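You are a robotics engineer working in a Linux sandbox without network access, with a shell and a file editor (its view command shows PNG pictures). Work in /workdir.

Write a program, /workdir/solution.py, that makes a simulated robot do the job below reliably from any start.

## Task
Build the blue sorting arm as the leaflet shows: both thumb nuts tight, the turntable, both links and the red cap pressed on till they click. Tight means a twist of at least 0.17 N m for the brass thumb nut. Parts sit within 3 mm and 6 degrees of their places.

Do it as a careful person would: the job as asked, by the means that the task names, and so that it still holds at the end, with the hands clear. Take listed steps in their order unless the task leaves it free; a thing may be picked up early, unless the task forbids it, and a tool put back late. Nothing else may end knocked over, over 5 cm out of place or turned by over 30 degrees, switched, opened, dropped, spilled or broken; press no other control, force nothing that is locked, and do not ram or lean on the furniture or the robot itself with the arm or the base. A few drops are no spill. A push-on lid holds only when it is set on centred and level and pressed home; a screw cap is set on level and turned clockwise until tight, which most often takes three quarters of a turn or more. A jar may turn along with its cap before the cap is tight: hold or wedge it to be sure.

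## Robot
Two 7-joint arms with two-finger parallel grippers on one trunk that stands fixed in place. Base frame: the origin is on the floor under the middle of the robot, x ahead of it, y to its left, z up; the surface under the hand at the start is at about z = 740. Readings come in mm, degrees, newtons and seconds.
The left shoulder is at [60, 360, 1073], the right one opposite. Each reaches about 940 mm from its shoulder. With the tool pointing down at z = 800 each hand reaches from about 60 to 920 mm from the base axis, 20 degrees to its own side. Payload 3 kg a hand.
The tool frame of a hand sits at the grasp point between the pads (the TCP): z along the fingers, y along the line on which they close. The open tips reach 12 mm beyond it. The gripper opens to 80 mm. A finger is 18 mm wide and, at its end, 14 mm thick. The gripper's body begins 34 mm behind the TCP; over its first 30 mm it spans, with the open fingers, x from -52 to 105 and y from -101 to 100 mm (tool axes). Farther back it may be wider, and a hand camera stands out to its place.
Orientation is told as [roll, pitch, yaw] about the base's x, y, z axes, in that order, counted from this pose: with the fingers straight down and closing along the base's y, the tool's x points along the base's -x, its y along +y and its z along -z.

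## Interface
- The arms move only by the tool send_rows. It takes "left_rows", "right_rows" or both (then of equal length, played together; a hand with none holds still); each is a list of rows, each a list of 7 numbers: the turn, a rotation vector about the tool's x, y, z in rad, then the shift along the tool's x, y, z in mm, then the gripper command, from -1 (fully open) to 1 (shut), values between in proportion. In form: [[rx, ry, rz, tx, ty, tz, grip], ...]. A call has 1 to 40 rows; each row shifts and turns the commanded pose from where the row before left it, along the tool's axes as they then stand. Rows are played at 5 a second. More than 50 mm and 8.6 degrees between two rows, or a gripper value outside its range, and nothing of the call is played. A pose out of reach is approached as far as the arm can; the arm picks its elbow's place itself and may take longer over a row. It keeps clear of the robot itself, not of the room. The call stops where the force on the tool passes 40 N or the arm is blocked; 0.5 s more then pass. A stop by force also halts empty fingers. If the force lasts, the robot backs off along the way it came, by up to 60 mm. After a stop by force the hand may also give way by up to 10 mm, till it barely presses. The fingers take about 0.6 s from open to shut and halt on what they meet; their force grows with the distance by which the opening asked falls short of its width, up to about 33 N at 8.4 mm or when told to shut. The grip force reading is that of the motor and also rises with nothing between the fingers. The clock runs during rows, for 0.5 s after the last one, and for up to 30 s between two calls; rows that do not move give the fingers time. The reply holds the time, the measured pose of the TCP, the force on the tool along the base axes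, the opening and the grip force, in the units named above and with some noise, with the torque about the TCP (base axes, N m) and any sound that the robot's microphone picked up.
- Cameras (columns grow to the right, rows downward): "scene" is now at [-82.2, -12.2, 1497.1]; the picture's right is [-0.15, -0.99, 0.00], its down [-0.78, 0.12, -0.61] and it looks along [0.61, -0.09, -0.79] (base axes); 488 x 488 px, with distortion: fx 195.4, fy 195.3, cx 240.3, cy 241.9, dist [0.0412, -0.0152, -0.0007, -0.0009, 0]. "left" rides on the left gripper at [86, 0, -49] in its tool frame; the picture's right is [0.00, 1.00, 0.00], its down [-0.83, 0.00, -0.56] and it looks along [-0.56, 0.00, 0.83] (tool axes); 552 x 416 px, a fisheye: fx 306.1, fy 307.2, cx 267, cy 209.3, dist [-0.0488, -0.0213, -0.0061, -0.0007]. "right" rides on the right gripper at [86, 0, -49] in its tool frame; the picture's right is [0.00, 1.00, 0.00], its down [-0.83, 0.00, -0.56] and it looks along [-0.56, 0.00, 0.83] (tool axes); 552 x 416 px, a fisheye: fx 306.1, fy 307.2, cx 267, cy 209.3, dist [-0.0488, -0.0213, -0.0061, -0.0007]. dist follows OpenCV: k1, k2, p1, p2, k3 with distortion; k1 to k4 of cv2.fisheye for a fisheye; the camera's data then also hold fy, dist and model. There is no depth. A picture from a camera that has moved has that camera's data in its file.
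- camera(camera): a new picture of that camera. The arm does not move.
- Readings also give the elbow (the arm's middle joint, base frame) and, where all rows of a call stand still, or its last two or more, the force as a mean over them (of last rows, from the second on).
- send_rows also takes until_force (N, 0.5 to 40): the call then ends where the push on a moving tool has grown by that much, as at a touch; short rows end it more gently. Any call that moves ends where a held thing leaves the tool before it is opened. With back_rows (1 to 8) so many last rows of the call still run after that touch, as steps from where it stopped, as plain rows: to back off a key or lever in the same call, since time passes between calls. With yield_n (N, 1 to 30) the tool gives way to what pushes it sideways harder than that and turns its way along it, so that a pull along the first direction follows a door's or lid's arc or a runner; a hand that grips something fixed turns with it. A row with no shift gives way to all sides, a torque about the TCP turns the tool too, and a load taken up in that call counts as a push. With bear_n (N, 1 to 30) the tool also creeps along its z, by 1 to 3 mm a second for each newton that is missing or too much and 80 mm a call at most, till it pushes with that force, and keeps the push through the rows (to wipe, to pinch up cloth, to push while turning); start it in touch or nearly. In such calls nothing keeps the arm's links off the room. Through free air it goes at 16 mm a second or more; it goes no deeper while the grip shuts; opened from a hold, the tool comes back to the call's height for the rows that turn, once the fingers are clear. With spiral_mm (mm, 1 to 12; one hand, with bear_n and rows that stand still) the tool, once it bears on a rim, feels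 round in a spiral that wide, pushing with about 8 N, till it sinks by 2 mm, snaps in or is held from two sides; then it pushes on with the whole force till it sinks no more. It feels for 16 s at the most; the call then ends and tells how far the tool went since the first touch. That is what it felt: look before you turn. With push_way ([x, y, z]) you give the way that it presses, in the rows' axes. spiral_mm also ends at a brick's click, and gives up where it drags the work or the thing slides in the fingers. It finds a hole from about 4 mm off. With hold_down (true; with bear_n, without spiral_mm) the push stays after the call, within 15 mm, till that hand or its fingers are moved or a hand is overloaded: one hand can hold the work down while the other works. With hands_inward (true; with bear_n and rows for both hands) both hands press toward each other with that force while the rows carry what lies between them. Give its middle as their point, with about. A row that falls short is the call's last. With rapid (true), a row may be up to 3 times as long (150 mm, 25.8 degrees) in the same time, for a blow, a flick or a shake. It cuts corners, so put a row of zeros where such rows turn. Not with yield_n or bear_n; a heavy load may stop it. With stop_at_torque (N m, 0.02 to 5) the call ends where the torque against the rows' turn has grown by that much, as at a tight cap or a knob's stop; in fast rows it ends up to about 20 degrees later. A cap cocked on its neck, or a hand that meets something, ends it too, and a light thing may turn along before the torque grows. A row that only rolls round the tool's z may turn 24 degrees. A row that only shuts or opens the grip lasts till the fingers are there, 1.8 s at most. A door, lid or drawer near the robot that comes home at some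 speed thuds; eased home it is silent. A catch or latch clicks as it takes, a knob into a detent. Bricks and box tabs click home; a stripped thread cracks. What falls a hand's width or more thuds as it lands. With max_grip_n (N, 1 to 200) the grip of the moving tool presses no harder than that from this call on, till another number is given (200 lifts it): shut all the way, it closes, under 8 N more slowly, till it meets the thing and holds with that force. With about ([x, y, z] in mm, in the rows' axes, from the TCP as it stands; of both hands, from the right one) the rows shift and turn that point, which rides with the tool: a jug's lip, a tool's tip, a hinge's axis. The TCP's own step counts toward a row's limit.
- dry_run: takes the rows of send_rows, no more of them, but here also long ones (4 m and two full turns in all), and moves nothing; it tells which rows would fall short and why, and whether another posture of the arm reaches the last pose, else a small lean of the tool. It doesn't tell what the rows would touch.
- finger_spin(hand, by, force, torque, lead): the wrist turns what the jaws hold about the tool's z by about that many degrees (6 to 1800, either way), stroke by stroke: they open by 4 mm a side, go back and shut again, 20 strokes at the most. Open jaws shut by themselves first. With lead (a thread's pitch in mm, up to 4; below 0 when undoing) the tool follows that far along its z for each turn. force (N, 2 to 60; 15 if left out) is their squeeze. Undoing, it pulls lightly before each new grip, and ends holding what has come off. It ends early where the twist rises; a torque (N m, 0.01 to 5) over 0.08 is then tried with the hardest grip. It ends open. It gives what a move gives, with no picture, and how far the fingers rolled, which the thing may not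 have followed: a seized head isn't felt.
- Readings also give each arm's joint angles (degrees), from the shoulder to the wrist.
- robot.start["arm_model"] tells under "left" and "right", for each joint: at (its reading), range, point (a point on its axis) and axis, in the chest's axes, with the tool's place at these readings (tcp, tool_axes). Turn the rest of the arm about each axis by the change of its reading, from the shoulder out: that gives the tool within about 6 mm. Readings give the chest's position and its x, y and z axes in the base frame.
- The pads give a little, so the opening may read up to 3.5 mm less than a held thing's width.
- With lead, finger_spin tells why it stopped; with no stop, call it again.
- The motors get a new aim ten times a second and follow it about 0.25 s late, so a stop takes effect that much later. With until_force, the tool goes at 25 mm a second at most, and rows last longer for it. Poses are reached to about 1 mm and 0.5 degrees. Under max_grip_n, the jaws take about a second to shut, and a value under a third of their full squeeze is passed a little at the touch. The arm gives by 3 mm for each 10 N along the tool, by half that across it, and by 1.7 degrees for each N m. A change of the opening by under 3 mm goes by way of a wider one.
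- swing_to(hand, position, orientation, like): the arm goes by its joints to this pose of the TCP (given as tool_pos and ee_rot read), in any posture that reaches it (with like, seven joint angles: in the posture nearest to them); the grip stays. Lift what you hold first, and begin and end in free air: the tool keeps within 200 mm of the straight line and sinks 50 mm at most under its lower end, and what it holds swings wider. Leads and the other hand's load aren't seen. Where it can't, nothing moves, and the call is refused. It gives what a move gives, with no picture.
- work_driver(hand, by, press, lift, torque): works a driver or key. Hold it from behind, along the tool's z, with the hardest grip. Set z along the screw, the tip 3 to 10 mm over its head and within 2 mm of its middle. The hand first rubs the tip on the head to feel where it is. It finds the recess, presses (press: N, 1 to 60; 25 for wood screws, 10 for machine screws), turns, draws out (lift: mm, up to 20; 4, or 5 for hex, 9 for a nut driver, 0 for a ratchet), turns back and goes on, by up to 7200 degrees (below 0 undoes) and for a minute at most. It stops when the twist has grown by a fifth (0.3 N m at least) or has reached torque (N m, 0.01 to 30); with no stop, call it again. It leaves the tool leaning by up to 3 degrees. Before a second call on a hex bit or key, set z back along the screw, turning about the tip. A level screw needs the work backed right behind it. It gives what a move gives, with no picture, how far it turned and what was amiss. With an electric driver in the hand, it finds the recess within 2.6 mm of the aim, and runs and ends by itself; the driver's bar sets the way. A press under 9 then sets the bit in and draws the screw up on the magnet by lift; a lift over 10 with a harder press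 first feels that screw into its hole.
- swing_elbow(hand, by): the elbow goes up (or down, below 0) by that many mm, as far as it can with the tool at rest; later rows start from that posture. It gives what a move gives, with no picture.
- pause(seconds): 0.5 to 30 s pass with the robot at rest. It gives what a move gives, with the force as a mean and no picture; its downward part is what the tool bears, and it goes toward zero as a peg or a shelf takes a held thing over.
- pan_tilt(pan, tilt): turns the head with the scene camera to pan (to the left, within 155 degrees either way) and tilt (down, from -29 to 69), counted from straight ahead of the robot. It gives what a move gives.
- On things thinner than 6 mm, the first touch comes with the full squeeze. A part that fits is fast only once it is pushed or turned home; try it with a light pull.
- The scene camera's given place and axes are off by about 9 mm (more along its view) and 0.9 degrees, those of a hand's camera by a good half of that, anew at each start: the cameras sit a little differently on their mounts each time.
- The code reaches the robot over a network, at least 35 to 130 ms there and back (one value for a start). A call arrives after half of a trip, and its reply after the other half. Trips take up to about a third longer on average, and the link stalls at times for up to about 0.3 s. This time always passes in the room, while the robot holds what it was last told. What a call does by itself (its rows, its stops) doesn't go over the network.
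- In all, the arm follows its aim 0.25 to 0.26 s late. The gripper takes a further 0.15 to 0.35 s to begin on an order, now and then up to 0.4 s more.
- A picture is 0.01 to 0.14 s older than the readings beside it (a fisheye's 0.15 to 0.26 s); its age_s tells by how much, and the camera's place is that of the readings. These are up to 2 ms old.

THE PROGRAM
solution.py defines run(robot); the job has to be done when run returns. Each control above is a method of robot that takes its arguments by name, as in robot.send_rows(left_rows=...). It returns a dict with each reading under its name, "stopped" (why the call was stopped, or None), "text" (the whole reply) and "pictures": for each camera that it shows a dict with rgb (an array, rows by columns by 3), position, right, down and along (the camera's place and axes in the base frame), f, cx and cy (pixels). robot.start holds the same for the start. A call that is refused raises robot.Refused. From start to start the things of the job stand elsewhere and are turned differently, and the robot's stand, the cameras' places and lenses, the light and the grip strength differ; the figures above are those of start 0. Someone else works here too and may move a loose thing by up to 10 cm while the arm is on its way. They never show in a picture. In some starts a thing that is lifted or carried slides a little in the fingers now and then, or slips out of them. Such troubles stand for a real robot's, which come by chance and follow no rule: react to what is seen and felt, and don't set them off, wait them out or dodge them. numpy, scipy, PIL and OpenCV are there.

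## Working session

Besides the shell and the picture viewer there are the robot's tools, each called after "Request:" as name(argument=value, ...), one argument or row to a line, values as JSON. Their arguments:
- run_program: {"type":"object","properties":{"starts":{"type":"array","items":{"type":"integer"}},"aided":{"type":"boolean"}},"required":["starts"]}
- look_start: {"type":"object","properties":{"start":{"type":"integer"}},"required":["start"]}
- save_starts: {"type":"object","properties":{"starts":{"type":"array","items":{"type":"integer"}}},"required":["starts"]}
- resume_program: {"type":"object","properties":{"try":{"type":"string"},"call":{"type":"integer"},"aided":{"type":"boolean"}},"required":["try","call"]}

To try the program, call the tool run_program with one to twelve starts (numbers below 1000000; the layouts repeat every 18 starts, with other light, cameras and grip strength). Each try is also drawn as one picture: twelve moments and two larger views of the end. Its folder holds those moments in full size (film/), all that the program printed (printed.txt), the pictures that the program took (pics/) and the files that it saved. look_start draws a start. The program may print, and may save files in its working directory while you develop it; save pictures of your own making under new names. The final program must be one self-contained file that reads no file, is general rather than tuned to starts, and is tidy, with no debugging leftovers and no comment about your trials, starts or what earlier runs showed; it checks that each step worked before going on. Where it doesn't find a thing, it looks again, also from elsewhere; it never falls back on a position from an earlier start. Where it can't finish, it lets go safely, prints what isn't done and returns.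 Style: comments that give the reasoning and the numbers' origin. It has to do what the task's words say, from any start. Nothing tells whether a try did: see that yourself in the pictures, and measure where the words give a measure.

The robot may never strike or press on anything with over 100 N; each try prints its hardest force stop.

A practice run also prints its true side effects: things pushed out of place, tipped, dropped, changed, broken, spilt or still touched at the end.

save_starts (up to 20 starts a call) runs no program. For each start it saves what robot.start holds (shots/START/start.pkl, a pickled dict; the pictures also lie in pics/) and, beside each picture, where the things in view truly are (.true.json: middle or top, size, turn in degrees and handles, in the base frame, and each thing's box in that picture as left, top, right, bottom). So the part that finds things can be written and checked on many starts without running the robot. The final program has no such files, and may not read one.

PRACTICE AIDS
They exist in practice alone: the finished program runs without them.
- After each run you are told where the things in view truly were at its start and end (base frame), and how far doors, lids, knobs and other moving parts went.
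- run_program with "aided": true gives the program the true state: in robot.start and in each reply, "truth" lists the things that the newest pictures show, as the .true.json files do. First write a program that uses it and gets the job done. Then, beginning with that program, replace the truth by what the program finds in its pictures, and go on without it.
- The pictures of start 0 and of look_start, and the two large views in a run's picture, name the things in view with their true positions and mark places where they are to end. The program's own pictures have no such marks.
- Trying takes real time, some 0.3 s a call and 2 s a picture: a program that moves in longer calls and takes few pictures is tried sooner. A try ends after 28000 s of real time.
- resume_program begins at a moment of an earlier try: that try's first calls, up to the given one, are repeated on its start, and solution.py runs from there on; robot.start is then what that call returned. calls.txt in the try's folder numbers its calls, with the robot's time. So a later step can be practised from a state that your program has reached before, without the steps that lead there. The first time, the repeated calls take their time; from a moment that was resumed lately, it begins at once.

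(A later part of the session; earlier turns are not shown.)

View /workdir/runs/002_start1/pics/000_left.png

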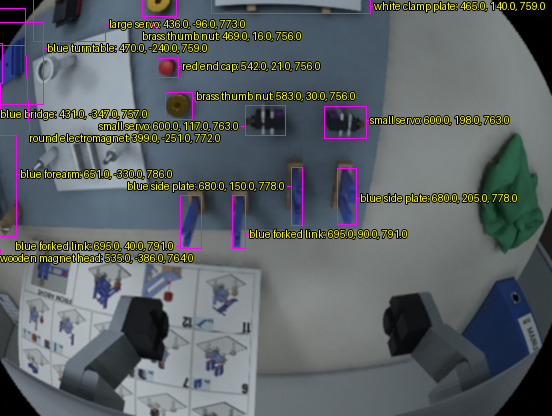

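```bash
cd /workdir; cat > tab.py <<'E'
import json,glob,pickle
from collections import defaultdict
D=defaultdict(list)
for s in range(18):
    seen={}
    for c in ['scene','left','right']:
        for t in json.load(open(f'shots/{s}/pics/000_{c}.true.json'))['things']:
            seen[(t['name'],tuple(t['centre']))]=t
    for t in seen.values(): D[t['name']].append((s,t))
    st=pickle.load(open(f'shots/{s}/start.pkl','rb'))
    print(s,st['left_tool_pos'],st['right_tool_pos'],st['left_ee_rot'],st['right_ee_rot'],st['chest position'],st['head pan, tilt'],st['pictures']['left']['f'],st['pictures']['left']['rgb'].shape,st['pictures']['scene']['rgb'].shape)
for n,l in D.items():
    print(n)
    for s,t in l: print('  ',s,t['centre'],t['size'],t['yaw'],t['tilt'],t['foot_top_z'],{k:v for k,v in t.items() if k not in('name','centre','size','yaw','tilt','foot_top_z','box')} or '')
E
python3 tab.py | sed 's/\.0\b//g'
```

```text
0 [408.9, 35.5, 1061.1] [397.8, -411.1, 1062.2] [0, 0, 0] [0, 0, 0] [-0, -0, 1072.9] [-8.5, 52.2] 306.1 (416, 552, 3) (488, 488, 3)
1 [595.2, 122, 1002] [489.3, -398.8, 1021.4] [0, 0, 0] [0, 0, 0] [0.1, 0.1, 1072.9] [-7.4, 54.5] 306.1 (416, 552, 3) (488, 488, 3)
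2 [406.4, 58.3, 1081.3] [569.3, -323.3, 1030.4] [0, 0, 0] [0, 0, 0] [0, -0, 1073] [-6.4, 46.6] 306.1 (416, 552, 3) (488, 488, 3)
3 [675.5, 147, 1037.2] [568.6, -310.1, 1025.6] [0, 0, 0] [0, 0, 0] [-0.2, 0.1, 1072.8] [-1.4, 49] 306.1 (416, 552, 3) (488, 488, 3)
4 [552.7, 132.2, 1029.6] [429.4, -306.1, 1046.7] [0, 0, 0] [0, 0, 0] [0, -0.1, 1072.9] [-3.7, 56.4] 306.1 (416, 552, 3) (488, 488, 3)
5 [580.5, 246.8, 1068.1] [624, -261.6, 1001.3] [0, 0, 0] [0, 0, 0] [-0.2, 0.1, 1073.2] [-0.5, 40.8] 306.1 (416, 552, 3) (488, 488, 3)
6 [682.5, 143.6, 1061.7] [541.9, -292.1, 1011.1] [0, 0, 0] [0, 0, 0] [0.1, -0, 1073] [-2.1, 56.4] 306.1 (416, 552, 3) (488, 488, 3)
7 [506.4, 155.9, 1077.9] [611.7, -304.8, 1074.7] [0, 0, 0] [0, 0, 0] [-0.1, 0.1, 1072.8] [0.4, 52.7] 306.1 (416, 552, 3) (488, 488, 3)
8 [500.2, 141, 1058.5] [443.2, -284.9, 995.3] [0, 0, 0.1] [0, 0, 0] [0, -0.1, 1073.2] [-8.8, 58.1] 306.1 (416, 552, 3) (488, 488, 3)
9 [416.4, 581.6, 1054.2] [527.3, -416.4, 1059.6] [0, 0, 0] [0, 0, 0] [0, 0, 1072.9] [-3.8, 39.7] 306.1 (416, 552, 3) (488, 488, 3)
10 [513.3, 121.3, 992.5] [544.1, -258.6, 1043.4] [0, 0, 0] [0, 0, 0] [-0.1, 0, 1073] [5, 56.5] 306.1 (416, 552, 3) (488, 488, 3)
11 [481.3, 60.8, 999.2] [505.8, -446.5, 1095.3] [0, 0, 0] [0, 0, 0] [-0.2, -0, 1073.1] [-7.4, 44.5] 306.1 (416, 552, 3) (488, 488, 3)
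12 [484.9, -19.5, 997] [419.3, -485.9, 1096.1] [0, 0, 0] [0, 0, 0] [-0.1, -0.1, 1072.8] [-19, 45] 306.1 (416, 552, 3) (488, 488, 3)
13 [653.5, 181.7, 994.3] [531, -351.7, 1015.8] [0, 0, 0] [0, 0, 0] [0.1, 0, 1073.1] [-0.8, 55.1] 306.1 (416, 552, 3) (488, 488, 3)
14 [572.8, 138.7, 1055.7] [545.5, -279, 1047.3] [0, 0, 0] [0, 0, 0] [0, 0.1, 1072.9] [-14.4, 52.8] 306.1 (416, 552, 3) (488, 488, 3)
15 [524.2, 149.5, 1033.7] [545.4, -355.6, 1089.4] [0, 0, 0] [0, 0, 0] [-0.1, 0.1, 1073] [-15.3, 45.1] 306.1 (416, 552, 3) (488, 488, 3)
16 [446.1, 260.4, 1069.6] [540.3, -167, 1004.2] [0, 0, 0] [0, 0, 0] [-0.2, 0.1, 1072.8] [3.9, 51] 306.1 (416, 552, 3) (488, 488, 3)
17 [482.4, 51.9, 1018.6] [519.8, -413.1, 998] [0, 0, 0] [0, 0, 0] [-0, -0.1, 1072.9] [-13.9, 43.1] 306.1 (416, 552, 3) (488, 488, 3)
large servo
   0 [349, -84, 764] [20, 54, 48] -28 0 [740, 787] 
   1 [436, -96, 773] [20, 54, 48] -95 0 [749, 796] 
   2 [522, -126, 773] [20, 54, 48] 90 0 [749, 796] 
   3 [559, -119, 773] [20, 54, 48] 139 0 [749, 796] 
   4 [541, 15, 773] [20, 54, 48] -66 0 [749, 796] 
   5 [432, 178, 750] [20, 54, 48] -4 90 [740, 760] 
   6 [399, 9, 764] [20, 54, 48] 26 0 [740, 787] 
   7 [454, 436, 750] [20, 54, 48] 32 90 [740, 760] 
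   8 [541, 148, 773] [20, 54, 48] 48 0 [749, 796] 
   9 [616, 40, 773] [20, 54, 48] -114 0 [749, 796] 
   10 [667, -113, 773] [20, 54, 48] 42 0 [749, 796] 
   11 [533, 212, 769] [20, 54, 48] -34 16 [738, 799] 
   12 [472, -17, 773] [20, 54, 48] 125 0 [749, 796] 
   13 [604, 264, 769] [20, 54, 48] 19 15 [738, 799] 
   14 [488, 227, 764] [20, 54, 48] 174 0 [740, 787] 
   15 [478, 76, 773] [20, 54, 48] -14 0 [749, 796] 
   16 [433, 391, 764] [20, 54, 48] 27 0 [740, 787] 
   17 [449, 174, 764] [20, 54, 48] -162 0 [740, 787] 
white clamp plate
   0 [415, 140, 759] [136, 36, 5] -90 0 [757, 762] 
   1 [465, 140, 759] [136, 36, 5] -90 0 [757, 762] 
   2 [465, 240, 759] [136, 36, 5] -90 0 [757, 762] 
   3 [415, 240, 759] [136, 36, 5] -90 0 [757, 762] 
   4 [515, 140, 759] [136, 36, 5] -90 0 [757, 762] 
   5 [515, 290, 759] [136, 36, 5] -90 0 [757, 762] 
   6 [465, 240, 759] [136, 36, 5] -90 0 [757, 762] 
   7 [365, 290, 759] [136, 36, 5] -90 0 [757, 762] 
   8 [465, 190, 759] [136, 36, 5] -90 0 [757, 762] 
   9 [565, 140, 759] [136, 36, 5] -90 0 [757, 762] 
   10 [515, 240, 759] [136, 36, 5] -90 0 [757, 762] 
   11 [465, 90, 759] [136, 36, 5] -90 0 [757, 762] 
   12 [465, 90, 759] [136, 36, 5] -90 0 [757, 762] 
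   13 [515, 140, 759] [136, 36, 5] -90 0 [757, 762] 
   14 [565, 190, 759] [136, 36, 5] -90 0 [757, 762] 
   15 [465, 190, 759] [136, 36, 5] -90 0 [757, 762] 
   16 [415, 240, 759] [136, 36, 5] -90 0 [757, 762] 
   17 [515, 140, 759] [136, 36, 5] -90 0 [757, 762] 
blue side plate
   0 [630, 205, 778] [5, 48, 58] -90 0 [749, 807] 
   0 [630, 150, 778] [5, 48, 58] -90 0 [749, 807] 
   1 [680, 205, 778] [5, 48, 58] -90 0 [749, 807] 
   1 [680, 150, 778] [5, 48, 58] -90 0 [749, 807] 
   2 [680, 305, 778] [5, 48, 58] -90 0 [749, 807] 
   2 [680, 250, 778] [5, 48, 58] -90 0 [749, 807] 
   3 [630, 305, 778] [5, 48, 58] -90 0 [749, 807] 
   3 [630, 250, 778] [5, 48, 58] -90 0 [749, 807] 
   4 [730, 205, 778] [5, 48, 58] -90 0 [749, 807] 
   4 [730, 150, 778] [5, 48, 58] -90 0 [749, 807] 
   5 [730, 355, 778] [5, 48, 58] -90 0 [749, 807] 
   5 [730, 300, 778] [5, 48, 58] -90 0 [749, 807] 
   6 [680, 305, 778] [5, 48, 58] -90 0 [749, 807] 
   6 [680, 250, 778] [5, 48, 58] -90 0 [749, 807] 
   7 [580, 355, 778] [5, 48, 58] -90 0 [749, 807] 
   7 [580, 300, 778] [5, 48, 58] -90 0 [749, 807] 
   8 [680, 255, 778] [5, 48, 58] -90 0 [749, 807] 
   8 [680, 200, 778] [5, 48, 58] -90 0 [749, 807] 
   9 [780, 205, 778] [5, 48, 58] -90 0 [749, 807] 
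   9 [780, 150, 778] [5, 48, 58] -90 0 [749, 807] 
   10 [730, 305, 778] [5, 48, 58] -90 0 [749, 807] 
   10 [730, 250, 778] [5, 48, 58] -90 0 [749, 807] 
   11 [680, 155, 778] [5, 48, 58] -90 0 [749, 807] 
   11 [680, 100, 778] [5, 48, 58] -90 0 [749, 807] 
   12 [680, 155, 778] [5, 48, 58] -90 0 [749, 807] 
   12 [680, 100, 778] [5, 48, 58] -90 0 [749, 807] 
   13 [730, 205, 778] [5, 48, 58] -90 0 [749, 807] 
   13 [730, 150, 778] [5, 48, 58] -90 0 [749, 807] 
   14 [780, 255, 778] [5, 48, 58] -90 0 [749, 807] 
   14 [780, 200, 778] [5, 48, 58] -90 0 [749, 807] 
   15 [680, 255, 778] [5, 48, 58] -90 0 [749, 807] 
   15 [680, 200, 778] [5, 48, 58] -90 0 [749, 807] 
   16 [630, 305, 778] [5, 48, 58] -90 0 [749, 807] 
   16 [630, 250, 778] [5, 48, 58] -90 0 [749, 807] 
   17 [730, 205, 778] [5, 48, 58] -90 0 [749, 807] 
   17 [730, 150, 778] [5, 48, 58] -90 0 [749, 807] 
small servo
   0 [550, 198, 763] [23, 29, 38] -180 90 [749, 778] 
   0 [550, 117, 763] [23, 29, 38] 0 90 [749, 778] 
   1 [600, 198, 763] [23, 29, 38] -180 90 [749, 778] 
   1 [600, 117, 763] [23, 29, 38] 0 90 [749, 778] 
   2 [600, 298, 763] [23, 29, 38] -180 90 [749, 778] 
   2 [600, 217, 763] [23, 29, 38] 0 90 [749, 778] 
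   3 [550, 298, 763] [23, 29, 38] -180 90 [749, 778] 
   3 [550, 217, 763] [23, 29, 38] 0 90 [749, 778] 
   4 [650, 198, 763] [23, 29, 38] -180 90 [749, 778] 
   4 [650, 118, 763] [23, 29, 38] 0 90 [749, 778] 
   5 [650, 348, 763] [23, 29, 38] -180 90 [749, 778] 
   5 [650, 268, 763] [23, 29, 38] 0 90 [749, 778] 
   6 [600, 298, 763] [23, 29, 38] -180 90 [749, 778] 
   6 [600, 217, 763] [23, 29, 38] 0 90 [749, 778] 
   7 [500, 348, 763] [23, 29, 38] -180 90 [749, 778] 
   7 [500, 267, 763] [23, 29, 38] 0 90 [749, 778] 
   8 [600, 248, 763] [23, 29, 38] -180 90 [749, 778] 
   8 [600, 167, 763] [23, 29, 38] 0 90 [749, 778] 
   9 [700, 198, 763] [23, 29, 38] -180 90 [749, 778] 
   9 [700, 118, 763] [23, 29, 38] 0 90 [749, 778] 
   10 [650, 298, 763] [23, 29, 38] -180 90 [749, 778] 
   10 [650, 218, 763] [23, 29, 38] 0 90 [749, 778] 
   11 [600, 148, 763] [23, 29, 38] -180 90 [749, 778] 
   11 [600, 67, 763] [23, 29, 38] 0 90 [749, 778] 
   12 [600, 148, 763] [23, 29, 38] -180 90 [749, 778] 
   12 [600, 67, 763] [23, 29, 38] 0 90 [749, 778] 
   13 [650, 198, 763] [23, 29, 38] -180 90 [749, 778] 
   13 [650, 118, 763] [23, 29, 38] 0 90 [749, 778] 
   14 [700, 248, 763] [23, 29, 38] -180 90 [749, 778] 
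   14 [700, 168, 763] [23, 29, 38] 0 90 [749, 778] 
   15 [600, 248, 763] [23, 29, 38] -180 90 [749, 778] 
   15 [600, 167, 763] [23, 29, 38] 0 90 [749, 778] 
   16 [550, 298, 763] [23, 29, 38] -180 90 [749, 778] 
   16 [550, 217, 763] [23, 29, 38] 0 90 [749, 778] 
   17 [650, 198, 763] [23, 29, 38] -180 90 [749, 778] 
   17 [650, 118, 763] [23, 29, 38] 0 90 [749, 778] 
blue bridge
   0 [400, -414, 757] [79, 48, 17] 109 0 [749, 766] 
   1 [431, -347, 757] [79, 48, 17] -101 0 [749, 766] 
   2 [510, -329, 757] [79, 48, 17] 90 0 [749, 766] 
   3 [406, -244, 757] [79, 48, 17] -179 0 [749, 766] 
   4 [472, -439, 757] [79, 48, 17] 80 11 [740, 773] 
   5 [472, -218, 757] [79, 48, 17] 132 0 [749, 766] 
   6 [508, -315, 757] [79, 48, 17] 14 0 [749, 766] 
   7 [394, -258, 757] [79, 48, 17] -96 0 [749, 766] 
   8 [472, -340, 757] [79, 48, 17] 105 0 [749, 766] 
   9 [611, -364, 757] [79, 48, 17] -115 0 [749, 766] 
   10 [503, -260, 757] [79, 48, 17] 28 0 [749, 766] 
   11 [429, -351, 757] [79, 48, 17] 144 0 [749, 766] 
   12 [488, -495, 756] [79, 48, 17] 85 10 [740, 772] 
   13 [545, -362, 757] [79, 48, 17] 59 0 [749, 766] 
   14 [624, -369, 757] [79, 48, 17] 18 0 [749, 766] 
   15 [418, -372, 757] [79, 48, 17] 52 12 [740, 775] 
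   16 [469, -334, 757] [79, 48, 17] -9 0 [749, 766] 
   17 [572, -399, 757] [79, 48, 17] 107 0 [749, 766] 
round electromagnet
   0 [609, -260, 780] [20, 20, 63] -106 0 [749, 812] 
   1 [399, -251, 772] [20, 20, 63] 156 0 [740, 803] 
   2 [391, -273, 772] [20, 20, 63] -121 0 [740, 803] 
   3 [332, -293, 772] [20, 20, 63] -52 0 [740, 803] 
   4 [678, 35, 780] [20, 20, 63] -64 0 [749, 812] 
   5 [607, -278, 780] [20, 20, 63] -2 0 [749, 812] 
   6 [388, -72, 772] [20, 20, 63] 29 0 [740, 803] 
   7 [646, -110, 780] [20, 20, 63] 135 0 [749, 812] 
   8 [443, -174, 780] [20, 20, 63] -117 0 [749, 812] 
   9 [555, -129, 780] [20, 20, 63] 30 0 [749, 812] 
   10 [459, -339, 772] [20, 20, 63] -81 0 [740, 803] 
   11 [421, -107, 780] [20, 20, 63] 5 0 [749, 812] 
   12 [402, -203, 772] [20, 20, 63] 77 0 [740, 803] 
   13 [491, -82, 780] [20, 20, 63] 147 0 [749, 812] 
   14 [599, 75, 780] [20, 20, 63] -63 0 [749, 812] 
   15 [455, -5, 780] [20, 20, 63] 73 0 [749, 812] 
   16 [355, 16, 772] [20, 20, 63] -112 0 [740, 803] 
   17 [498, -429, 780] [20, 20, 63] 85 0 [749, 812] 
wooden magnet head
   0 [504, -244, 764] [26, 26, 30] -39 0 [749, 779] 
   1 [535, -386, 764] [26, 26, 30] 70 0 [749, 779] 
   2 [431, -349, 760] [26, 26, 30] -144 19 [740, 780] 
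   3 [333, 107, 753] [26, 26, 30] -1 90 [740, 766] 
   4 [660, -220, 764] [26, 26, 30] -90 0 [749, 779] 
   5 [576, -198, 764] [26, 26, 30] 134 0 [749, 779] 
   6 [486, 130, 764] [26, 26, 30] -131 0 [749, 779] 
   7 [326, 165, 764] [26, 26, 30] -76 0 [749, 779] 
   8 [393, 6, 755] [26, 26, 30] 49 0 [740, 770] 
   9 [493, -114, 755] [26, 26, 30] 87 0 [740, 770] 
   10 [452, -166, 759] [26, 26, 30] -126 26 [740, 778] 
   11 [535, -434, 764] [26, 26, 30] -102 0 [749, 779] 
   12 [565, -477, 764] [26, 26, 30] -139 0 [749, 779] 
   13 [660, -220, 764] [26, 26, 30] -90 0 [749, 779] 
   14 [495, -350, 755] [26, 26, 30] 33 0 [740, 770] 
   15 [505, -403, 755] [26, 26, 30] 97 0 [740, 770] 
   16 [574, -136, 764] [26, 26, 30] 96 0 [749, 779] 
   17 [584, 16, 764] [26, 26, 30] 3 0 [749, 779] 
blue forearm
   0 [522, -361, 761] [124, 132, 58] 87 25 [707, 815] 
   1 [651, -330, 786] [124, 132, 58] -90 0 [757, 815] 
   2 [651, -230, 786] [124, 132, 58] -90 0 [757, 815] 
   3 [601, -230, 786] [124, 132, 58] -90 0 [757, 815] 
   4 [669, -441, 761] [124, 132, 58] -162 32 [699, 822] 
   5 [701, -180, 786] [124, 132, 58] -90 0 [757, 815] 
   6 [641, -330, 761] [124, 132, 58] 8 25 [708, 815] 
   7 [551, -180, 786] [124, 132, 58] -90 0 [757, 815] 
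   8 [651, -280, 786] [124, 132, 58] -90 0 [757, 815] 
   9 [751, -330, 786] [124, 132, 58] -90 0 [757, 815] 
   10 [701, -230, 786] [124, 132, 58] -90 0 [757, 815] 
   11 [651, -380, 786] [124, 132, 58] -90 0 [757, 815] 
   12 [651, -380, 786] [124, 132, 58] -90 0 [757, 815] 
   13 [701, -330, 786] [124, 132, 58] -90 0 [757, 815] 
   14 [768, -380, 761] [124, 132, 58] -97 25 [707, 816] 
   15 [651, -280, 786] [124, 132, 58] -90 0 [757, 815] 
   16 [601, -230, 786] [124, 132, 58] -90 0 [757, 815] 
   17 [701, -330, 786] [124, 132, 58] -90 0 [757, 815] 
brass thumb nut
   0 [548, 287, 747] [25, 25, 14] 15 0 [740, 754] 
   0 [410, -122, 756] [25, 25, 14] 180 0 [749, 763] 
   1 [583, 30, 756] [25, 25, 14] 5 0 [749, 763] 
   1 [469, 16, 756] [25, 25, 14] 94 0 [749, 763] 
   2 [539, 195, 756] [25, 25, 14] -167 0 [749, 763] 
   2 [421, 45, 756] [25, 25, 14] -177 0 [749, 763] 
   3 [410, 8, 756] [25, 25, 14] 164 0 [749, 763] 
   3 [547, 157, 756] [25, 25, 14] 172 0 [749, 763] 
   4 [456, 136, 747] [25, 25, 14] -84 0 [740, 754] 
   4 [462, -70, 751] [25, 25, 14] 46 57 [734, 769] 
   5 [671, 183, 756] [25, 25, 14] -160 0 [749, 763] 
   5 [733, 411, 747] [25, 25, 14] 114 0 [740, 754] 
   6 [572, 158, 756] [25, 25, 14] -19 0 [749, 763] 
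   6 [546, 390, 747] [25, 25, 14] 55 0 [740, 754] 
   7 [309, 315, 749] [25, 25, 14] -6 24 [736, 762] 
   7 [307, 101, 752] [25, 25, 14] -88 90 [735, 768] 
   8 [422, 255, 756] [25, 25, 14] 179 0 [749, 763] 
   8 [728, -8, 756] [25, 25, 14] -141 0 [749, 763] 
   9 [584, 288, 747] [25, 25, 14] 101 0 [740, 754] 
   9 [512, 2, 751] [25, 25, 14] -108 53 [734, 768] 
   10 [461, 160, 749] [25, 25, 14] 145 20 [736, 761] 
   10 [574, 412, 747] [25, 25, 14] -28 0 [740, 754] 
   11 [559, 114, 756] [25, 25, 14] -54 0 [749, 763] 
   11 [394, -41, 747] [25, 25, 14] -105 0 [740, 754] 
   12 [576, 9, 756] [25, 25, 14] 68 0 [749, 763] 
   12 [410, -134, 749] [25, 25, 14] -117 20 [737, 761] 
   13 [536, 261, 747] [25, 25, 14] -62 0 [740, 754] 
   13 [570, 153, 756] [25, 25, 14] -54 0 [749, 763] 
   14 [878, 201, 747] [25, 25, 14] -125 0 [740, 754] 
   14 [496, 165, 747] [25, 25, 14] 160 0 [740, 754] 
   15 [412, -1, 751] [25, 25, 14] 154 51 [734, 768] 
   15 [447, -107, 756] [25, 25, 14] -114 0 [749, 763] 
   16 [556, 353, 751] [25, 25, 14] 163 48 [734, 767] 
   16 [487, 163, 756] [25, 25, 14] 26 0 [749, 763] 
   17 [447, -91, 747] [25, 25, 14] 142 0 [740, 754] 
   17 [511, -87, 756] [25, 25, 14] -20 0 [749, 763] 
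blue turntable
   0 [390, -296, 759] [84, 56, 20] -8 0 [749, 769] 
   1 [470, -240, 759] [84, 56, 20] -90 0 [749, 769] 
   2 [446, -31, 759] [84, 56, 20] -94 0 [749, 769] 
   3 [419, -157, 759] [84, 56, 20] 91 0 [749, 769] 
   4 [534, -278, 759] [84, 56, 20] 165 0 [749, 769] 
   5 [520, -90, 759] [84, 56, 20] -90 0 [749, 769] 
   6 [490, -159, 759] [84, 56, 20] -95 0 [749, 769] 
   7 [324, -164, 759] [84, 56, 20] -174 0 [749, 769] 
   8 [460, -233, 759] [84, 56, 20] -6 0 [749, 769] 
   9 [544, -236, 759] [84, 56, 20] -172 0 [749, 769] 
   10 [520, -140, 759] [84, 56, 20] -90 0 [749, 769] 
   11 [430, -212, 759] [84, 56, 20] 111 0 [749, 769] 
   12 [530, -319, 759] [84, 56, 20] 72 0 [749, 769] 
   13 [546, -231, 759] [84, 56, 20] 107 0 [749, 769] 
   14 [526, -146, 759] [84, 56, 20] 125 0 [749, 769] 
   15 [431, -186, 759] [84, 56, 20] 28 0 [749, 769] 
   16 [376, -137, 759] [84, 56, 20] -93 0 [749, 769] 
   17 [464, -243, 758] [84, 56, 20] -89 16 [740, 775] 
blue forked link
   0 [645, 90, 791] [18, 84, 6] -180 90 [749, 833] 
   0 [645, 40, 791] [18, 84, 6] 0 90 [749, 833] 
   1 [695, 90, 791] [18, 84, 6] -180 90 [749, 833] 
   1 [695, 40, 791] [18, 84, 6] 0 90 [749, 833] 
   2 [695, 190, 791] [18, 84, 6] -180 90 [749, 833] 
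   2 [695, 140, 791] [18, 84, 6] 0 90 [749, 833] 
   3 [645, 190, 791] [18, 84, 6] -180 90 [749, 833] 
   3 [645, 140, 791] [18, 84, 6] 0 90 [749, 833] 
   4 [745, 90, 791] [18, 84, 6] -180 90 [749, 833] 
   4 [745, 40, 791] [18, 84, 6] 0 90 [749, 833] 
   5 [745, 240, 791] [18, 84, 6] -180 90 [749, 833] 
   5 [745, 190, 791] [18, 84, 6] 0 90 [749, 833] 
   6 [695, 190, 791] [18, 84, 6] 180 90 [749, 833] 
   6 [695, 140, 791] [18, 84, 6] 0 90 [749, 833] 
   7 [595, 240, 791] [18, 84, 6] -180 90 [749, 833] 
   7 [595, 190, 791] [18, 84, 6] 0 90 [749, 833] 
   8 [695, 140, 791] [18, 84, 6] -180 90 [749, 833] 
   8 [695, 90, 791] [18, 84, 6] 0 90 [749, 833] 
   9 [795, 90, 791] [18, 84, 6] -180 90 [749, 833] 
   9 [795, 40, 791] [18, 84, 6] 0 90 [749, 833] 
   10 [745, 190, 791] [18, 84, 6] -180 90 [749, 833] 
   10 [745, 140, 791] [18, 84, 6] 0 90 [749, 833] 
   11 [695, 40, 791] [18, 84, 6] -180 90 [749, 833] 
   11 [695, -10, 791] [18, 84, 6] 0 90 [749, 833] 
   12 [695, 40, 791] [18, 84, 6] -180 90 [749, 833] 
   12 [695, -10, 791] [18, 84, 6] 0 90 [749, 833] 
   13 [745, 90, 791] [18, 84, 6] -180 90 [749, 833] 
   13 [745, 40, 791] [18, 84, 6] 0 90 [749, 833] 
   14 [795, 140, 791] [18, 84, 6] -180 90 [749, 833] 
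   14 [795, 90, 791] [18, 84, 6] 0 90 [749, 833] 
   15 [695, 140, 791] [18, 84, 6] -180 90 [749, 833] 
   15 [695, 90, 791] [18, 84, 6] 0 90 [749, 833] 
   16 [645, 190, 791] [18, 84, 6] -180 90 [749, 833] 
   16 [645, 140, 791] [18, 84, 6] 0 90 [749, 833] 
   17 [745, 90, 791] [18, 84, 6] -180 90 [749, 833] 
   17 [745, 40, 791] [18, 84, 6] 0 90 [749, 833] 
red end cap
   0 [664, -156, 756] [16, 16, 14] 36 0 [749, 763] 
   1 [542, 21, 756] [16, 16, 14] -162 0 [749, 763] 
   2 [442, -187, 756] [16, 16, 14] -16 0 [749, 763] 
   3 [339, -37, 747] [16, 16, 14] -168 0 [740, 754] 
   4 [611, 32, 756] [16, 16, 14] 65 0 [749, 763] 
   5 [572, -249, 756] [16, 16, 14] -68 0 [749, 763] 
   6 [710, 46, 756] [16, 16, 14] 165 0 [749, 763] 
   7 [307, -246, 747] [16, 16, 14] 61 0 [740, 754] 
   8 [443, -13, 756] [16, 16, 14] 140 0 [749, 763] 
   9 [557, -90, 756] [16, 16, 14] 44 0 [749, 763] 
   10 [823, -173, 747] [16, 16, 14] 60 180 [740, 754] 
   11 [671, -474, 756] [16, 16, 14] -135 0 [749, 763] 
   12 [391, -299, 747] [16, 16, 14] -125 0 [740, 754] 
   13 [446, -256, 747] [16, 16, 14] -97 0 [740, 754] 
   14 [639, -264, 756] [16, 16, 14] -93 0 [749, 763] 
   15 [544, -227, 756] [16, 16, 14] 6 0 [749, 763] 
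   16 [357, 142, 748] [16, 16, 14] -85 87 [737, 759] 
   17 [725, -220, 756] [16, 16, 14] -90 0 [749, 763] 
```

```bash
cd /workdir; mkdir -p dev; cat > dev/base.py <<'E'
import math, time
import numpy as np
import cv2
from scipy.spatial.transform import Rotation as Rot

R_DOWN = np.diag([-1.0, 1.0, -1.0])
def rpy_to_R(rpy):
    return Rot.from_euler('xyz', rpy, degrees=True).as_matrix() @ R_DOWN
def R_to_rpy(R):
    return Rot.from_matrix(R @ R_DOWN).as_euler('xyz', degrees=True)
def rot(axis, deg):
    a = np.asarray(axis, float)
    return Rot.from_rotvec(a / np.linalg.norm(a) * math.radians(deg)).as_matrix()
CAM_P = np.array([86.0, 0, -49.0])
CAM_R = np.array([[0, 1, 0], [-0.827, 0, -0.562], [-0.562, 0, 0.827]]).T

class Bot:
    def __init__(s, robot):
        s.r = robot; s.last = robot.start
        s.grip = {'left': -1.0, 'right': -1.0}
    def pose(s, h):
        return np.array(s.last[h + '_tool_pos'], float), rpy_to_R(s.last[h + '_ee_rot'])
    def rows(s, p0, R0, p1, R1, g, step=45, deg=8):
        rv = Rot.from_matrix(R0.T @ R1).as_rotvec()
        n = max(1, math.ceil(np.linalg.norm(p1 - p0) / step), math.ceil(math.degrees(np.linalg.norm(rv)) / deg))
        out = []; R = R0
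        for i in range(n):
            out.append([*map(float, rv / n), *map(float, R.T @ (p1 - p0) / n), float(g)])
            R = R @ Rot.from_rotvec(rv / n).as_matrix()
        return out
    def move(s, h, p, R=None, g=None, step=45, deg=8, **kw):
        p0, R0 = s.pose(h)
        if R is None: R = R0
        if g is not None: s.grip[h] = g
        rows = s.rows(p0, R0, np.array(p, float), R, s.grip[h], step, deg)
        for i in range(0, len(rows), 40):
            s.last = s.r.send_rows(**{h + '_rows': rows[i:i + 40]}, **kw)
            if s.last['stopped']:
                print('stopped', s.last['stopped']); break
        return s.last
    def cam_to(s, h, cpos, R):
        return s.move(h, np.array(cpos) - R @ CAM_P, R)
    def pic(s, h):
        r = s.r.camera(camera=h)
        return r['pictures'][h]
E
cat > dev/t1.py <<'E'
def run(robot):
    b = Bot(robot)
    r=b.move('left',[400,300,1060])
    print(r['text']); print(r.keys(), r['pictures'].keys())
    r=b.move('right',[450,-100,1060])
    R=rpy_to_R([0,-20,0])
    for c in ([560,-100,1060],[620,-100,1000]):
        r=b.cam_to('right',c,R)
        print(r['text'])
        r=robot.camera(camera='right'); print(r['text'],r.keys())
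    r=robot.camera(camera='scene')
E
cat dev/base.py dev/t1.py > solution.py
```

```text
(no output)
```

Request:
run_program(
  starts=[0],
  aided=true,
)

```text
start 0: the program ran to its end; ended at 7 s after 7 calls; force stops 0; side effects: none; picture: runs/003_start0/film.png
truly, at the start (base frame, mm): large servo middle [349.0, -84.0, 764.0], turned -28.0 degrees; white clamp plate middle [415.0, 140.0, 759.0], turned -90.0 degrees; blue side plate middle [630.0, 205.0, 778.0], turned -90.0 degrees; small servo middle [550.0, 198.0, 763.0], turned -180.0 degrees; blue side plate middle [630.0, 150.0, 778.0], turned -90.0 degrees; small servo middle [550.0, 117.0, 763.0], turned 0.0 degrees; blue bridge middle [400.0, -414.0, 757.0], turned 109.0 degrees; round electromagnet middle [609.0, -260.0, 780.0], turned -106.0 degrees; wooden magnet head middle [504.0, -244.0, 764.0], turned -39.0 degrees; blue forearm middle [522.0, -361.0, 761.0], turned 87.0 degrees; brass thumb nut middle [548.0, 287.0, 747.0], turned 15.0 degrees; brass thumb nut middle [410.0, -122.0, 756.0], turned 180.0 degrees; blue turntable middle [390.0, -296.0, 759.0], turned -8.0 degrees; blue forked link middle [645.0, 90.0, 791.0], turned -180.0 degrees; blue forked link middle [645.0, 40.0, 791.0], turned 0.0 degrees; red end cap middle [664.0, -156.0, 756.0], turned 36.0 degrees
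truly, at the end (base frame, mm): large servo middle [349.0, -84.0, 764.0], turned -28.0 degrees; white clamp plate middle [415.0, 140.0, 759.0], turned -90.0 degrees; blue side plate middle [630.0, 205.0, 778.0], turned -90.0 degrees; small servo middle [550.0, 198.0, 763.0], turned -180.0 degrees; blue side plate middle [630.0, 150.0, 778.0], turned -90.0 degrees; small servo middle [550.0, 117.0, 763.0], turned 0.0 degrees; blue bridge middle [400.0, -414.0, 757.0], turned 109.0 degrees; round electromagnet middle [609.0, -260.0, 780.0], turned -106.0 degrees; wooden magnet head middle [504.0, -244.0, 764.0], turned -39.0 degrees; blue forearm middle [522.0, -361.0, 761.0], turned 87.0 degrees; brass thumb nut middle [548.0, 287.0, 747.0], turned 15.0 degrees; brass thumb nut middle [410.0, -122.0, 756.0], turned 180.0 degrees; blue turntable middle [390.0, -296.0, 759.0], turned -8.0 degrees; blue forked link middle [645.0, 90.0, 791.0], turned -180.0 degrees; blue forked link middle [645.0, 40.0, 791.0], turned 0.0 degrees; red end cap middle [664.0, -156.0, 756.0], turned 36.0 degrees
1, 0.0]
right_opening: 80.0
right_finger_force: 0.1
right_joint angles: [-7.3, -37.1, -1.3, 154.8, -0.8, 62.3, -7.9]
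right_elbow: [-65.6, -348.2, 1375.7]
left joints allow a turn about the tool's z of: [270.0, -160.0]
chest position: [0.1, -0.4, 1072.9]
chest axes: [[1.0, 0.0001, -0.0001], [-0.0001, 1.0, 0.0004], [0.0001, -0.0004, 1.0]]
head pan, tilt: [-8.5, 52.2]
dict_keys(['stopped', 'text', 'clock', 'left_tool_pos', 'left_ee_rot', 'left_force', 'left_ft_torque', 'left_opening', 'left_finger_force', 'left_joint angles', 'left_elbow', 'right_tool_pos', 'right_ee_rot', 'right_force', 'right_ft_torque', 'right_opening', 'right_finger_force', 'right_joint angles', 'right_elbow', "left joints allow a turn about the tool's z of", 'chest position', 'chest axes', 'head pan, tilt', 'truth', 'pictures']) dict_keys([])
clock: 5.6
left_tool_pos: [400.1, 300.1, 1059.2]
left_ee_rot: [0.0, 0.0, 0.0]
left_force: [0.3, -0.2, 0.9]
left_ft_torque: [0.02, 0.0, -0.02]
left_opening: 79.7
left_finger_force: 0.1
left_joint angles: [21.7, -36.7, -11.0, 154.5, -7.5, 61.9, 16.4]
left_elbow: [-48.0, 418.7, 1376.8]
right_tool_pos: [660.4, -100.8, 1048.2]
right_ee_rot: [0.4, -19.8, -0.1]
right_force: [0.0, 0.1, 0.3]
right_ft_torque: [0.02, -0.05, -0.02]
right_opening: 80.0
right_finger_force: 0.1
right_joint angles: [2.7, 12.4, 22.8, 112.7, -19.9, 39.2, 38.0]
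right_elbow: [200.4, -317.8, 1365.2]
right joints allow a turn about the tool's z of: [80.0, -270.0]
chest position: [-0.2, -0.0, 1072.9]
chest axes: [[1.0, 0.0, 0.0002], [0.0, 1.0, 0.0], [-0.0002, 0.0, 1.0]]
head pan, tilt: [-8.5, 52.2]
taken dict_keys(['stopped', 'text', 'taken', 'truth', 'pictures'])
clock: 6.7
left_tool_pos: [400.3, 300.1, 1059.7]
left_ee_rot: [0.0, 0.0, 0.0]
left_force: [-0.4, 0.1, -0.8]
left_ft_torque: [-0.03, -0.01, 0.03]
left_opening: 79.7
left_finger_force: 0.0
left_joint angles: [21.7, -36.6, -11.0, 154.4, -7.4, 62.0, 16.3]
left_elbow: [-48.0, 418.7, 1376.8]
right_tool_pos: [715.0, -98.3, 984.1]
right_ee_rot: [-0.2, -20.2, 0.1]
right_force: [-0.2, 0.1, 1.1]
right_ft_torque: [-0.03, -0.01, 0.03]
right_opening: 80.0
right_finger_force: 0.1
right_joint angles: [5.4, 25.7, 18.9, 103.3, -26.8, 36.0, 40.8]
right_elbow: [264.5, -316.9, 1324.0]
right joints allow a turn about the tool's z of: [120.0, -270.0]
chest position: [-0.4, -0.0, 1072.9]
chest axes: [[1.0, 0.0, 0.0004], [0.0, 1.0, 0.0], [-0.0004, 0.0, 1.0]]
head pan, tilt: [-8.5, 52.2]
taken dict_keys(['stopped', 'text', 'taken', 'truth', 'pictures'])
```

```bash
cd /workdir; ls -R runs/003_start0; cat runs/003_start0/calls.txt
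```

```text
runs/003_start0:
calls.txt
film
film.png
pics
printed.txt
solution.py

runs/003_start0/film:
00_0s.png
01_0s.png
02_6s.png
03_6s.png
04_6s.png
05_6s.png
06_7s.png
07_7s.png
08_7s.png
09_7s.png
10_7s.png
11_7s.png

runs/003_start0/pics:
000_left.json
000_left.png
000_right.json
000_right.png
000_scene.json
000_scene.png
005_right.json
005_right.png
007_right.json
007_right.png
008_scene.json
008_scene.png
1 1.8 s send_rows
2 4.0 s send_rows
3 5.6 s send_rows
4 5.7 s camera
5 6.7 s send_rows
6 6.8 s camera
7 7.0 s camera
```

View /workdir/runs/003_start0/film.png

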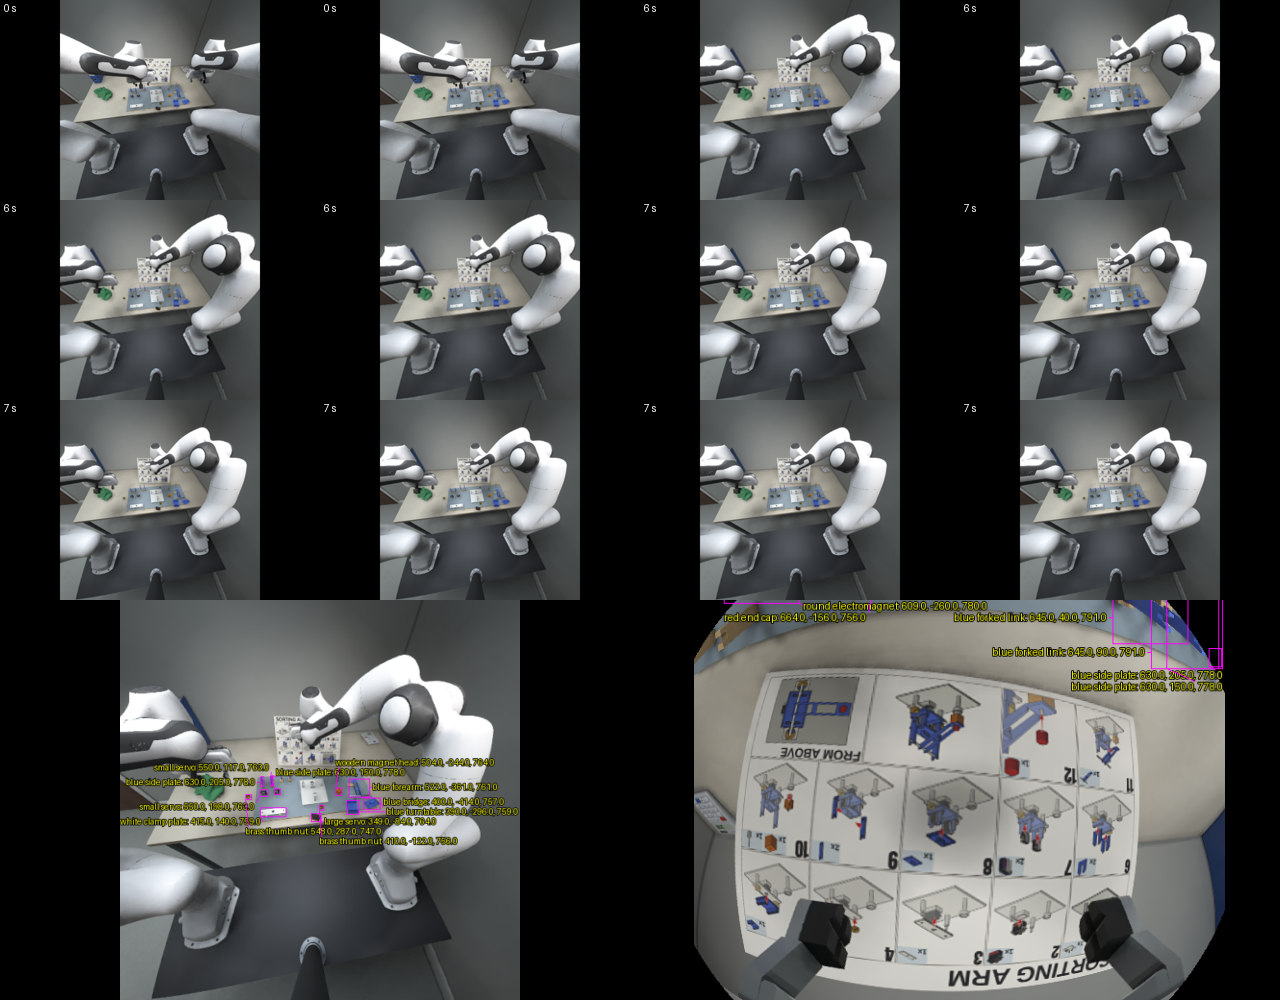

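```bash
cd /workdir; cat > dev/cam.py <<'E'
import json, numpy as np, cv2
class Cam:
    def __init__(s, d, rgb=None):
        s.p=np.array(d['position'],float)
        R=np.array([d['right'],d['down'],d['along']],float).T
        u,_,vt=np.linalg.svd(R); s.R=u@vt
        s.f=d['f']; s.fy=d.get('fy',d['f']); s.cx=d['cx']; s.cy=d['cy']; s.k=np.array(d['dist'],float); s.model=d['model']
        s.rgb=d.get('rgb') if rgb is None else rgb
    @staticmethod
    def load(base):
        base=base.replace('.png','')
        return Cam(json.load(open(base+'.json')), cv2.imread(base+'.png')[:,:,::-1].copy())
    def project(s,P):
        q=(np.asarray(P,float)-s.p)@s.R
        if s.model=='fisheye':
            r=np.hypot(q[...,0],q[...,1]); th=np.arctan2(r,q[...,2]); t2=th*th
            d=th*(1+t2*(s.k[0]+t2*(s.k[1]+t2*(s.k[2]+t2*s.k[3]))))/np.maximum(r,1e-9)
            d=np.where(th<1.35,d,1e3)
            return np.stack([s.cx+s.f*d*q[...,0], s.cy+s.fy*d*q[...,1]],-1)
        x=q[...,0]/q[...,2]; y=q[...,1]/q[...,2]; r2=x*x+y*y; k1,k2,p1,p2,k3=s.k
        d=1+r2*(k1+r2*(k2+r2*k3))
        return np.stack([s.cx+s.f*(x*d+2*p1*x*y+p2*(r2+2*x*x)), s.cy+s.fy*(y*d+p1*(r2+2*y*y)+2*p2*x*y)],-1)
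    def ray(s,uv):
        uv=np.asarray(uv,float); x=(uv[...,0]-s.cx)/s.f; y=(uv[...,1]-s.cy)/s.fy
        if s.model=='fisheye':
            r=np.hypot(x,y); th=r.copy()
            for _ in range(12):
                t2=th*th; th=np.minimum(r/(1+t2*(s.k[0]+t2*(s.k[1]+t2*(s.k[2]+t2*s.k[3])))),1.35)
            k=np.sin(th)/np.maximum(r,1e-9)
            q=np.stack([x*k,y*k,np.cos(th)],-1)
        else:
            n=cv2.undistortPoints(uv.reshape(-1,1,2),np.array([[s.f,0,s.cx],[0,s.fy,s.cy],[0,0,1]]),s.k).reshape(uv.shape)
            q=np.concatenate([n,np.ones(uv.shape[:-1]+(1,))],-1); q/=np.linalg.norm(q,axis=-1,keepdims=True)
        return q@s.R.T
    def hit(s,uv,z):
        d=s.ray(uv); t=(z-s.p[2])/d[...,2]
        return s.p+d*t[...,None]
    def plane(s,o,ex,ey,w,h):
        u,v=np.meshgrid(np.arange(w),np.arange(h))
        P=np.array(o)+u[...,None]*np.array(ex)+v[...,None]*np.array(ey)
        m=s.project(P).astype(np.float32)
        return cv2.remap(s.rgb,m[...,0],m[...,1],cv2.INTER_CUBIC)
def tri(cams,uvs):
    A=np.zeros((3,3));b=np.zeros(3)
    for c,uv in zip(cams,uvs):
        d=c.ray(np.array(uv,float)); M=np.eye(3)-np.outer(d,d); A+=M; b+=M@c.p
    P=np.linalg.solve(A,b)
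    return P,[float(np.linalg.norm(c.project(P)-uv)) for c,uv in zip(cams,uvs)]
def save(name,rgb,k=1):
    if k!=1: rgb=cv2.resize(rgb,None,fx=k,fy=k,interpolation=cv2.INTER_CUBIC)
    cv2.imwrite(name,np.ascontiguousarray(rgb[:,:,::-1]) if rgb.ndim==3 else rgb)
E
mkdir -p v; cd dev; python3 -c "
from cam import *
a=Cam.load('../runs/003_start0/pics/005_right');b=Cam.load('../runs/003_start0/pics/007_right')
save('../v/a.png',np.hstack([a.rgb,b.rgb]),1.5)
s=cv2.SIFT_create()
g=lambda c:cv2.resize(cv2.cvtColor(c.rgb,cv2.COLOR_RGB2GRAY),None,fx=2,fy=2)
ka,da=s.detectAndCompute(g(a),None);kb,db=s.detectAndCompute(g(b),None)
P=[]
for m,n in cv2.BFMatcher().knnMatch(da,db,k=2):
    if m.distance<.7*n.distance:
        p,e=tri([a,b],[np.array(ka[m.queryIdx].pt)/2-.25,np.array(kb[m.trainIdx].pt)/2-.25])
        if max(e)<.7 and p[0]>740 and p[2]>750: P.append(p)
P=np.array(P);print(len(P),P.min(0),P.max(0))
for i in range(4):
    c=P.mean(0);n=np.linalg.svd(P-c)[2][2];d=(P-c)@n;P=P[abs(d)<2*d.std()]
print(c,n,d.std(),len(P))
n=n*np.sign(n[2]); ex=np.cross([0,0,1],n);ex/=np.linalg.norm(ex);ey=-np.cross(n,ex);print(ex,ey)
save('../v/b.png',b.plane(c-ex*200-ey*150,ex/3,ey/3,1200,900))
"
```

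```text
296 [  751.63654032 -1202.15375756   753.04513013] [3736.62623829  914.4632737  1011.81442007]
[835.73860291 -97.00995379 894.27580971] [ 0.85748966 -0.0921184  -0.5061874 ] 3.516786773463566 252
[-0.10681341 -0.99427908  0.        ] [-0.50329155  0.0540676  -0.86242351]
```

View /workdir/v/b.png

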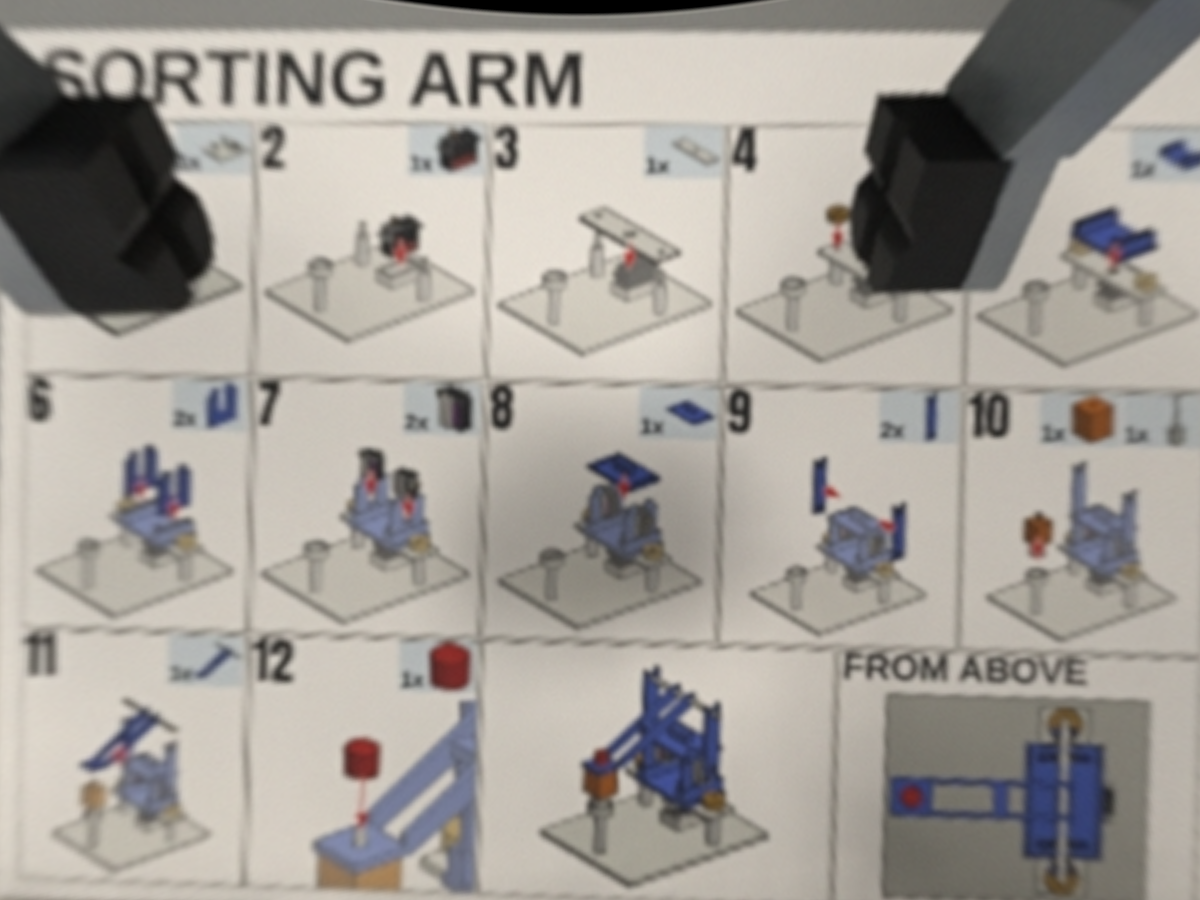

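```bash
cd /workdir; cat > dev/t1.py <<'E'
def run(robot):
    b = Bot(robot)
    r=b.move('left',[400,400,1060])
    r=b.move('right',[450,-100,1060])
    c=np.array([835.7,-97,894.3]);n=np.array([0.857,-0.092,-0.506]);ex=np.array([-0.1068,-0.994,0]);ey=np.array([-0.503,0.054,-0.862])
    o=c-ex*200-ey*150
    cells=[(130,250),(370,250),(610,250),(850,250),(1090,250),(1090,510),(850,510),(610,510),(370,510),(130,510),(130,760),(370,760),(650,760),(1010,780)]
    for u,v in cells:
        R=rpy_to_R([0,-33 if v<700 else -15,-6])
        t=o+ex*u/3+ey*v/3
        along=R@CAM_R[:,2]
        b.cam_to('right',t-along*112,R)
        robot.pause(seconds=0.5)
        robot.camera(camera='right')
E
cat dev/base.py dev/t1.py > solution.py
```

```text
(no output)
```

Request:
run_program(
  starts=[0],
  aided=true,
)

```text
start 0: the program ran to its end; ended at 42 s after 44 calls; force stops 0; side effects: none; picture: runs/004_start0/film.png
truly, at the start (base frame, mm): large servo middle [349.0, -84.0, 764.0], turned -28.0 degrees; white clamp plate middle [415.0, 140.0, 759.0], turned -90.0 degrees; blue side plate middle [630.0, 205.0, 778.0], turned -90.0 degrees; small servo middle [550.0, 198.0, 763.0], turned -180.0 degrees; blue side plate middle [630.0, 150.0, 778.0], turned -90.0 degrees; small servo middle [550.0, 117.0, 763.0], turned 0.0 degrees; blue bridge middle [400.0, -414.0, 757.0], turned 109.0 degrees; round electromagnet middle [609.0, -260.0, 780.0], turned -106.0 degrees; wooden magnet head middle [504.0, -244.0, 764.0], turned -39.0 degrees; blue forearm middle [522.0, -361.0, 761.0], turned 87.0 degrees; brass thumb nut middle [548.0, 287.0, 747.0], turned 15.0 degrees; brass thumb nut middle [410.0, -122.0, 756.0], turned 180.0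 degrees; blue turntable middle [390.0, -296.0, 759.0], turned -8.0 degrees; blue forked link middle [645.0, 90.0, 791.0], turned -180.0 degrees; blue forked link middle [645.0, 40.0, 791.0], turned 0.0 degrees; red end cap middle [664.0, -156.0, 756.0], turned 36.0 degrees
truly, at the end (base frame, mm): large servo middle [349.0, -84.0, 764.0], turned -28.0 degrees; white clamp plate middle [415.0, 140.0, 759.0], turned -90.0 degrees; blue side plate middle [630.0, 205.0, 778.0], turned -90.0 degrees; small servo middle [550.0, 198.0, 763.0], turned -180.0 degrees; blue side plate middle [630.0, 150.0, 778.0], turned -90.0 degrees; small servo middle [550.0, 117.0, 763.0], turned 0.0 degrees; blue bridge middle [400.0, -414.0, 757.0], turned 109.0 degrees; round electromagnet middle [609.0, -260.0, 780.0], turned -106.0 degrees; wooden magnet head middle [504.0, -244.0, 764.0], turned -39.0 degrees; blue forearm middle [522.0, -361.0, 761.0], turned 87.0 degrees; brass thumb nut middle [548.0, 287.0, 747.0], turned 15.0 degrees; brass thumb nut middle [410.0, -122.0, 756.0], turned 180.0 degrees; blue turntable middle [390.0, -296.0, 759.0], turned -8.0 degrees; blue forked link middle [645.0, 90.0, 791.0], turned -180.0 degrees; blue forked link middle [645.0, 40.0, 791.0], turned 0.0 degrees; red end cap middle [664.0, -156.0, 756.0], turned 36.0 degrees
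```

```bash
cd /workdir/dev; python3 -c "
from cam import *
import glob
fs=sorted(glob.glob('../runs/004_start0/pics/*_right.png'))[1:]
ims=[]
for f in fs:
    c=Cam.load(f); im=c.rgb[::-1,::-1][70:350,145:425]
    ims.append(cv2.resize(im,None,fx=2.2,fy=2.2,interpolation=cv2.INTER_LANCZOS4))
ims+=ims[:2]
for k in range(4):
    a=ims[4*k:4*k+4]
    save(f'../v/l{k}.png',np.vstack([np.hstack(a[:2]),np.hstack(a[2:])]))
"
```

```text
(no output)
```

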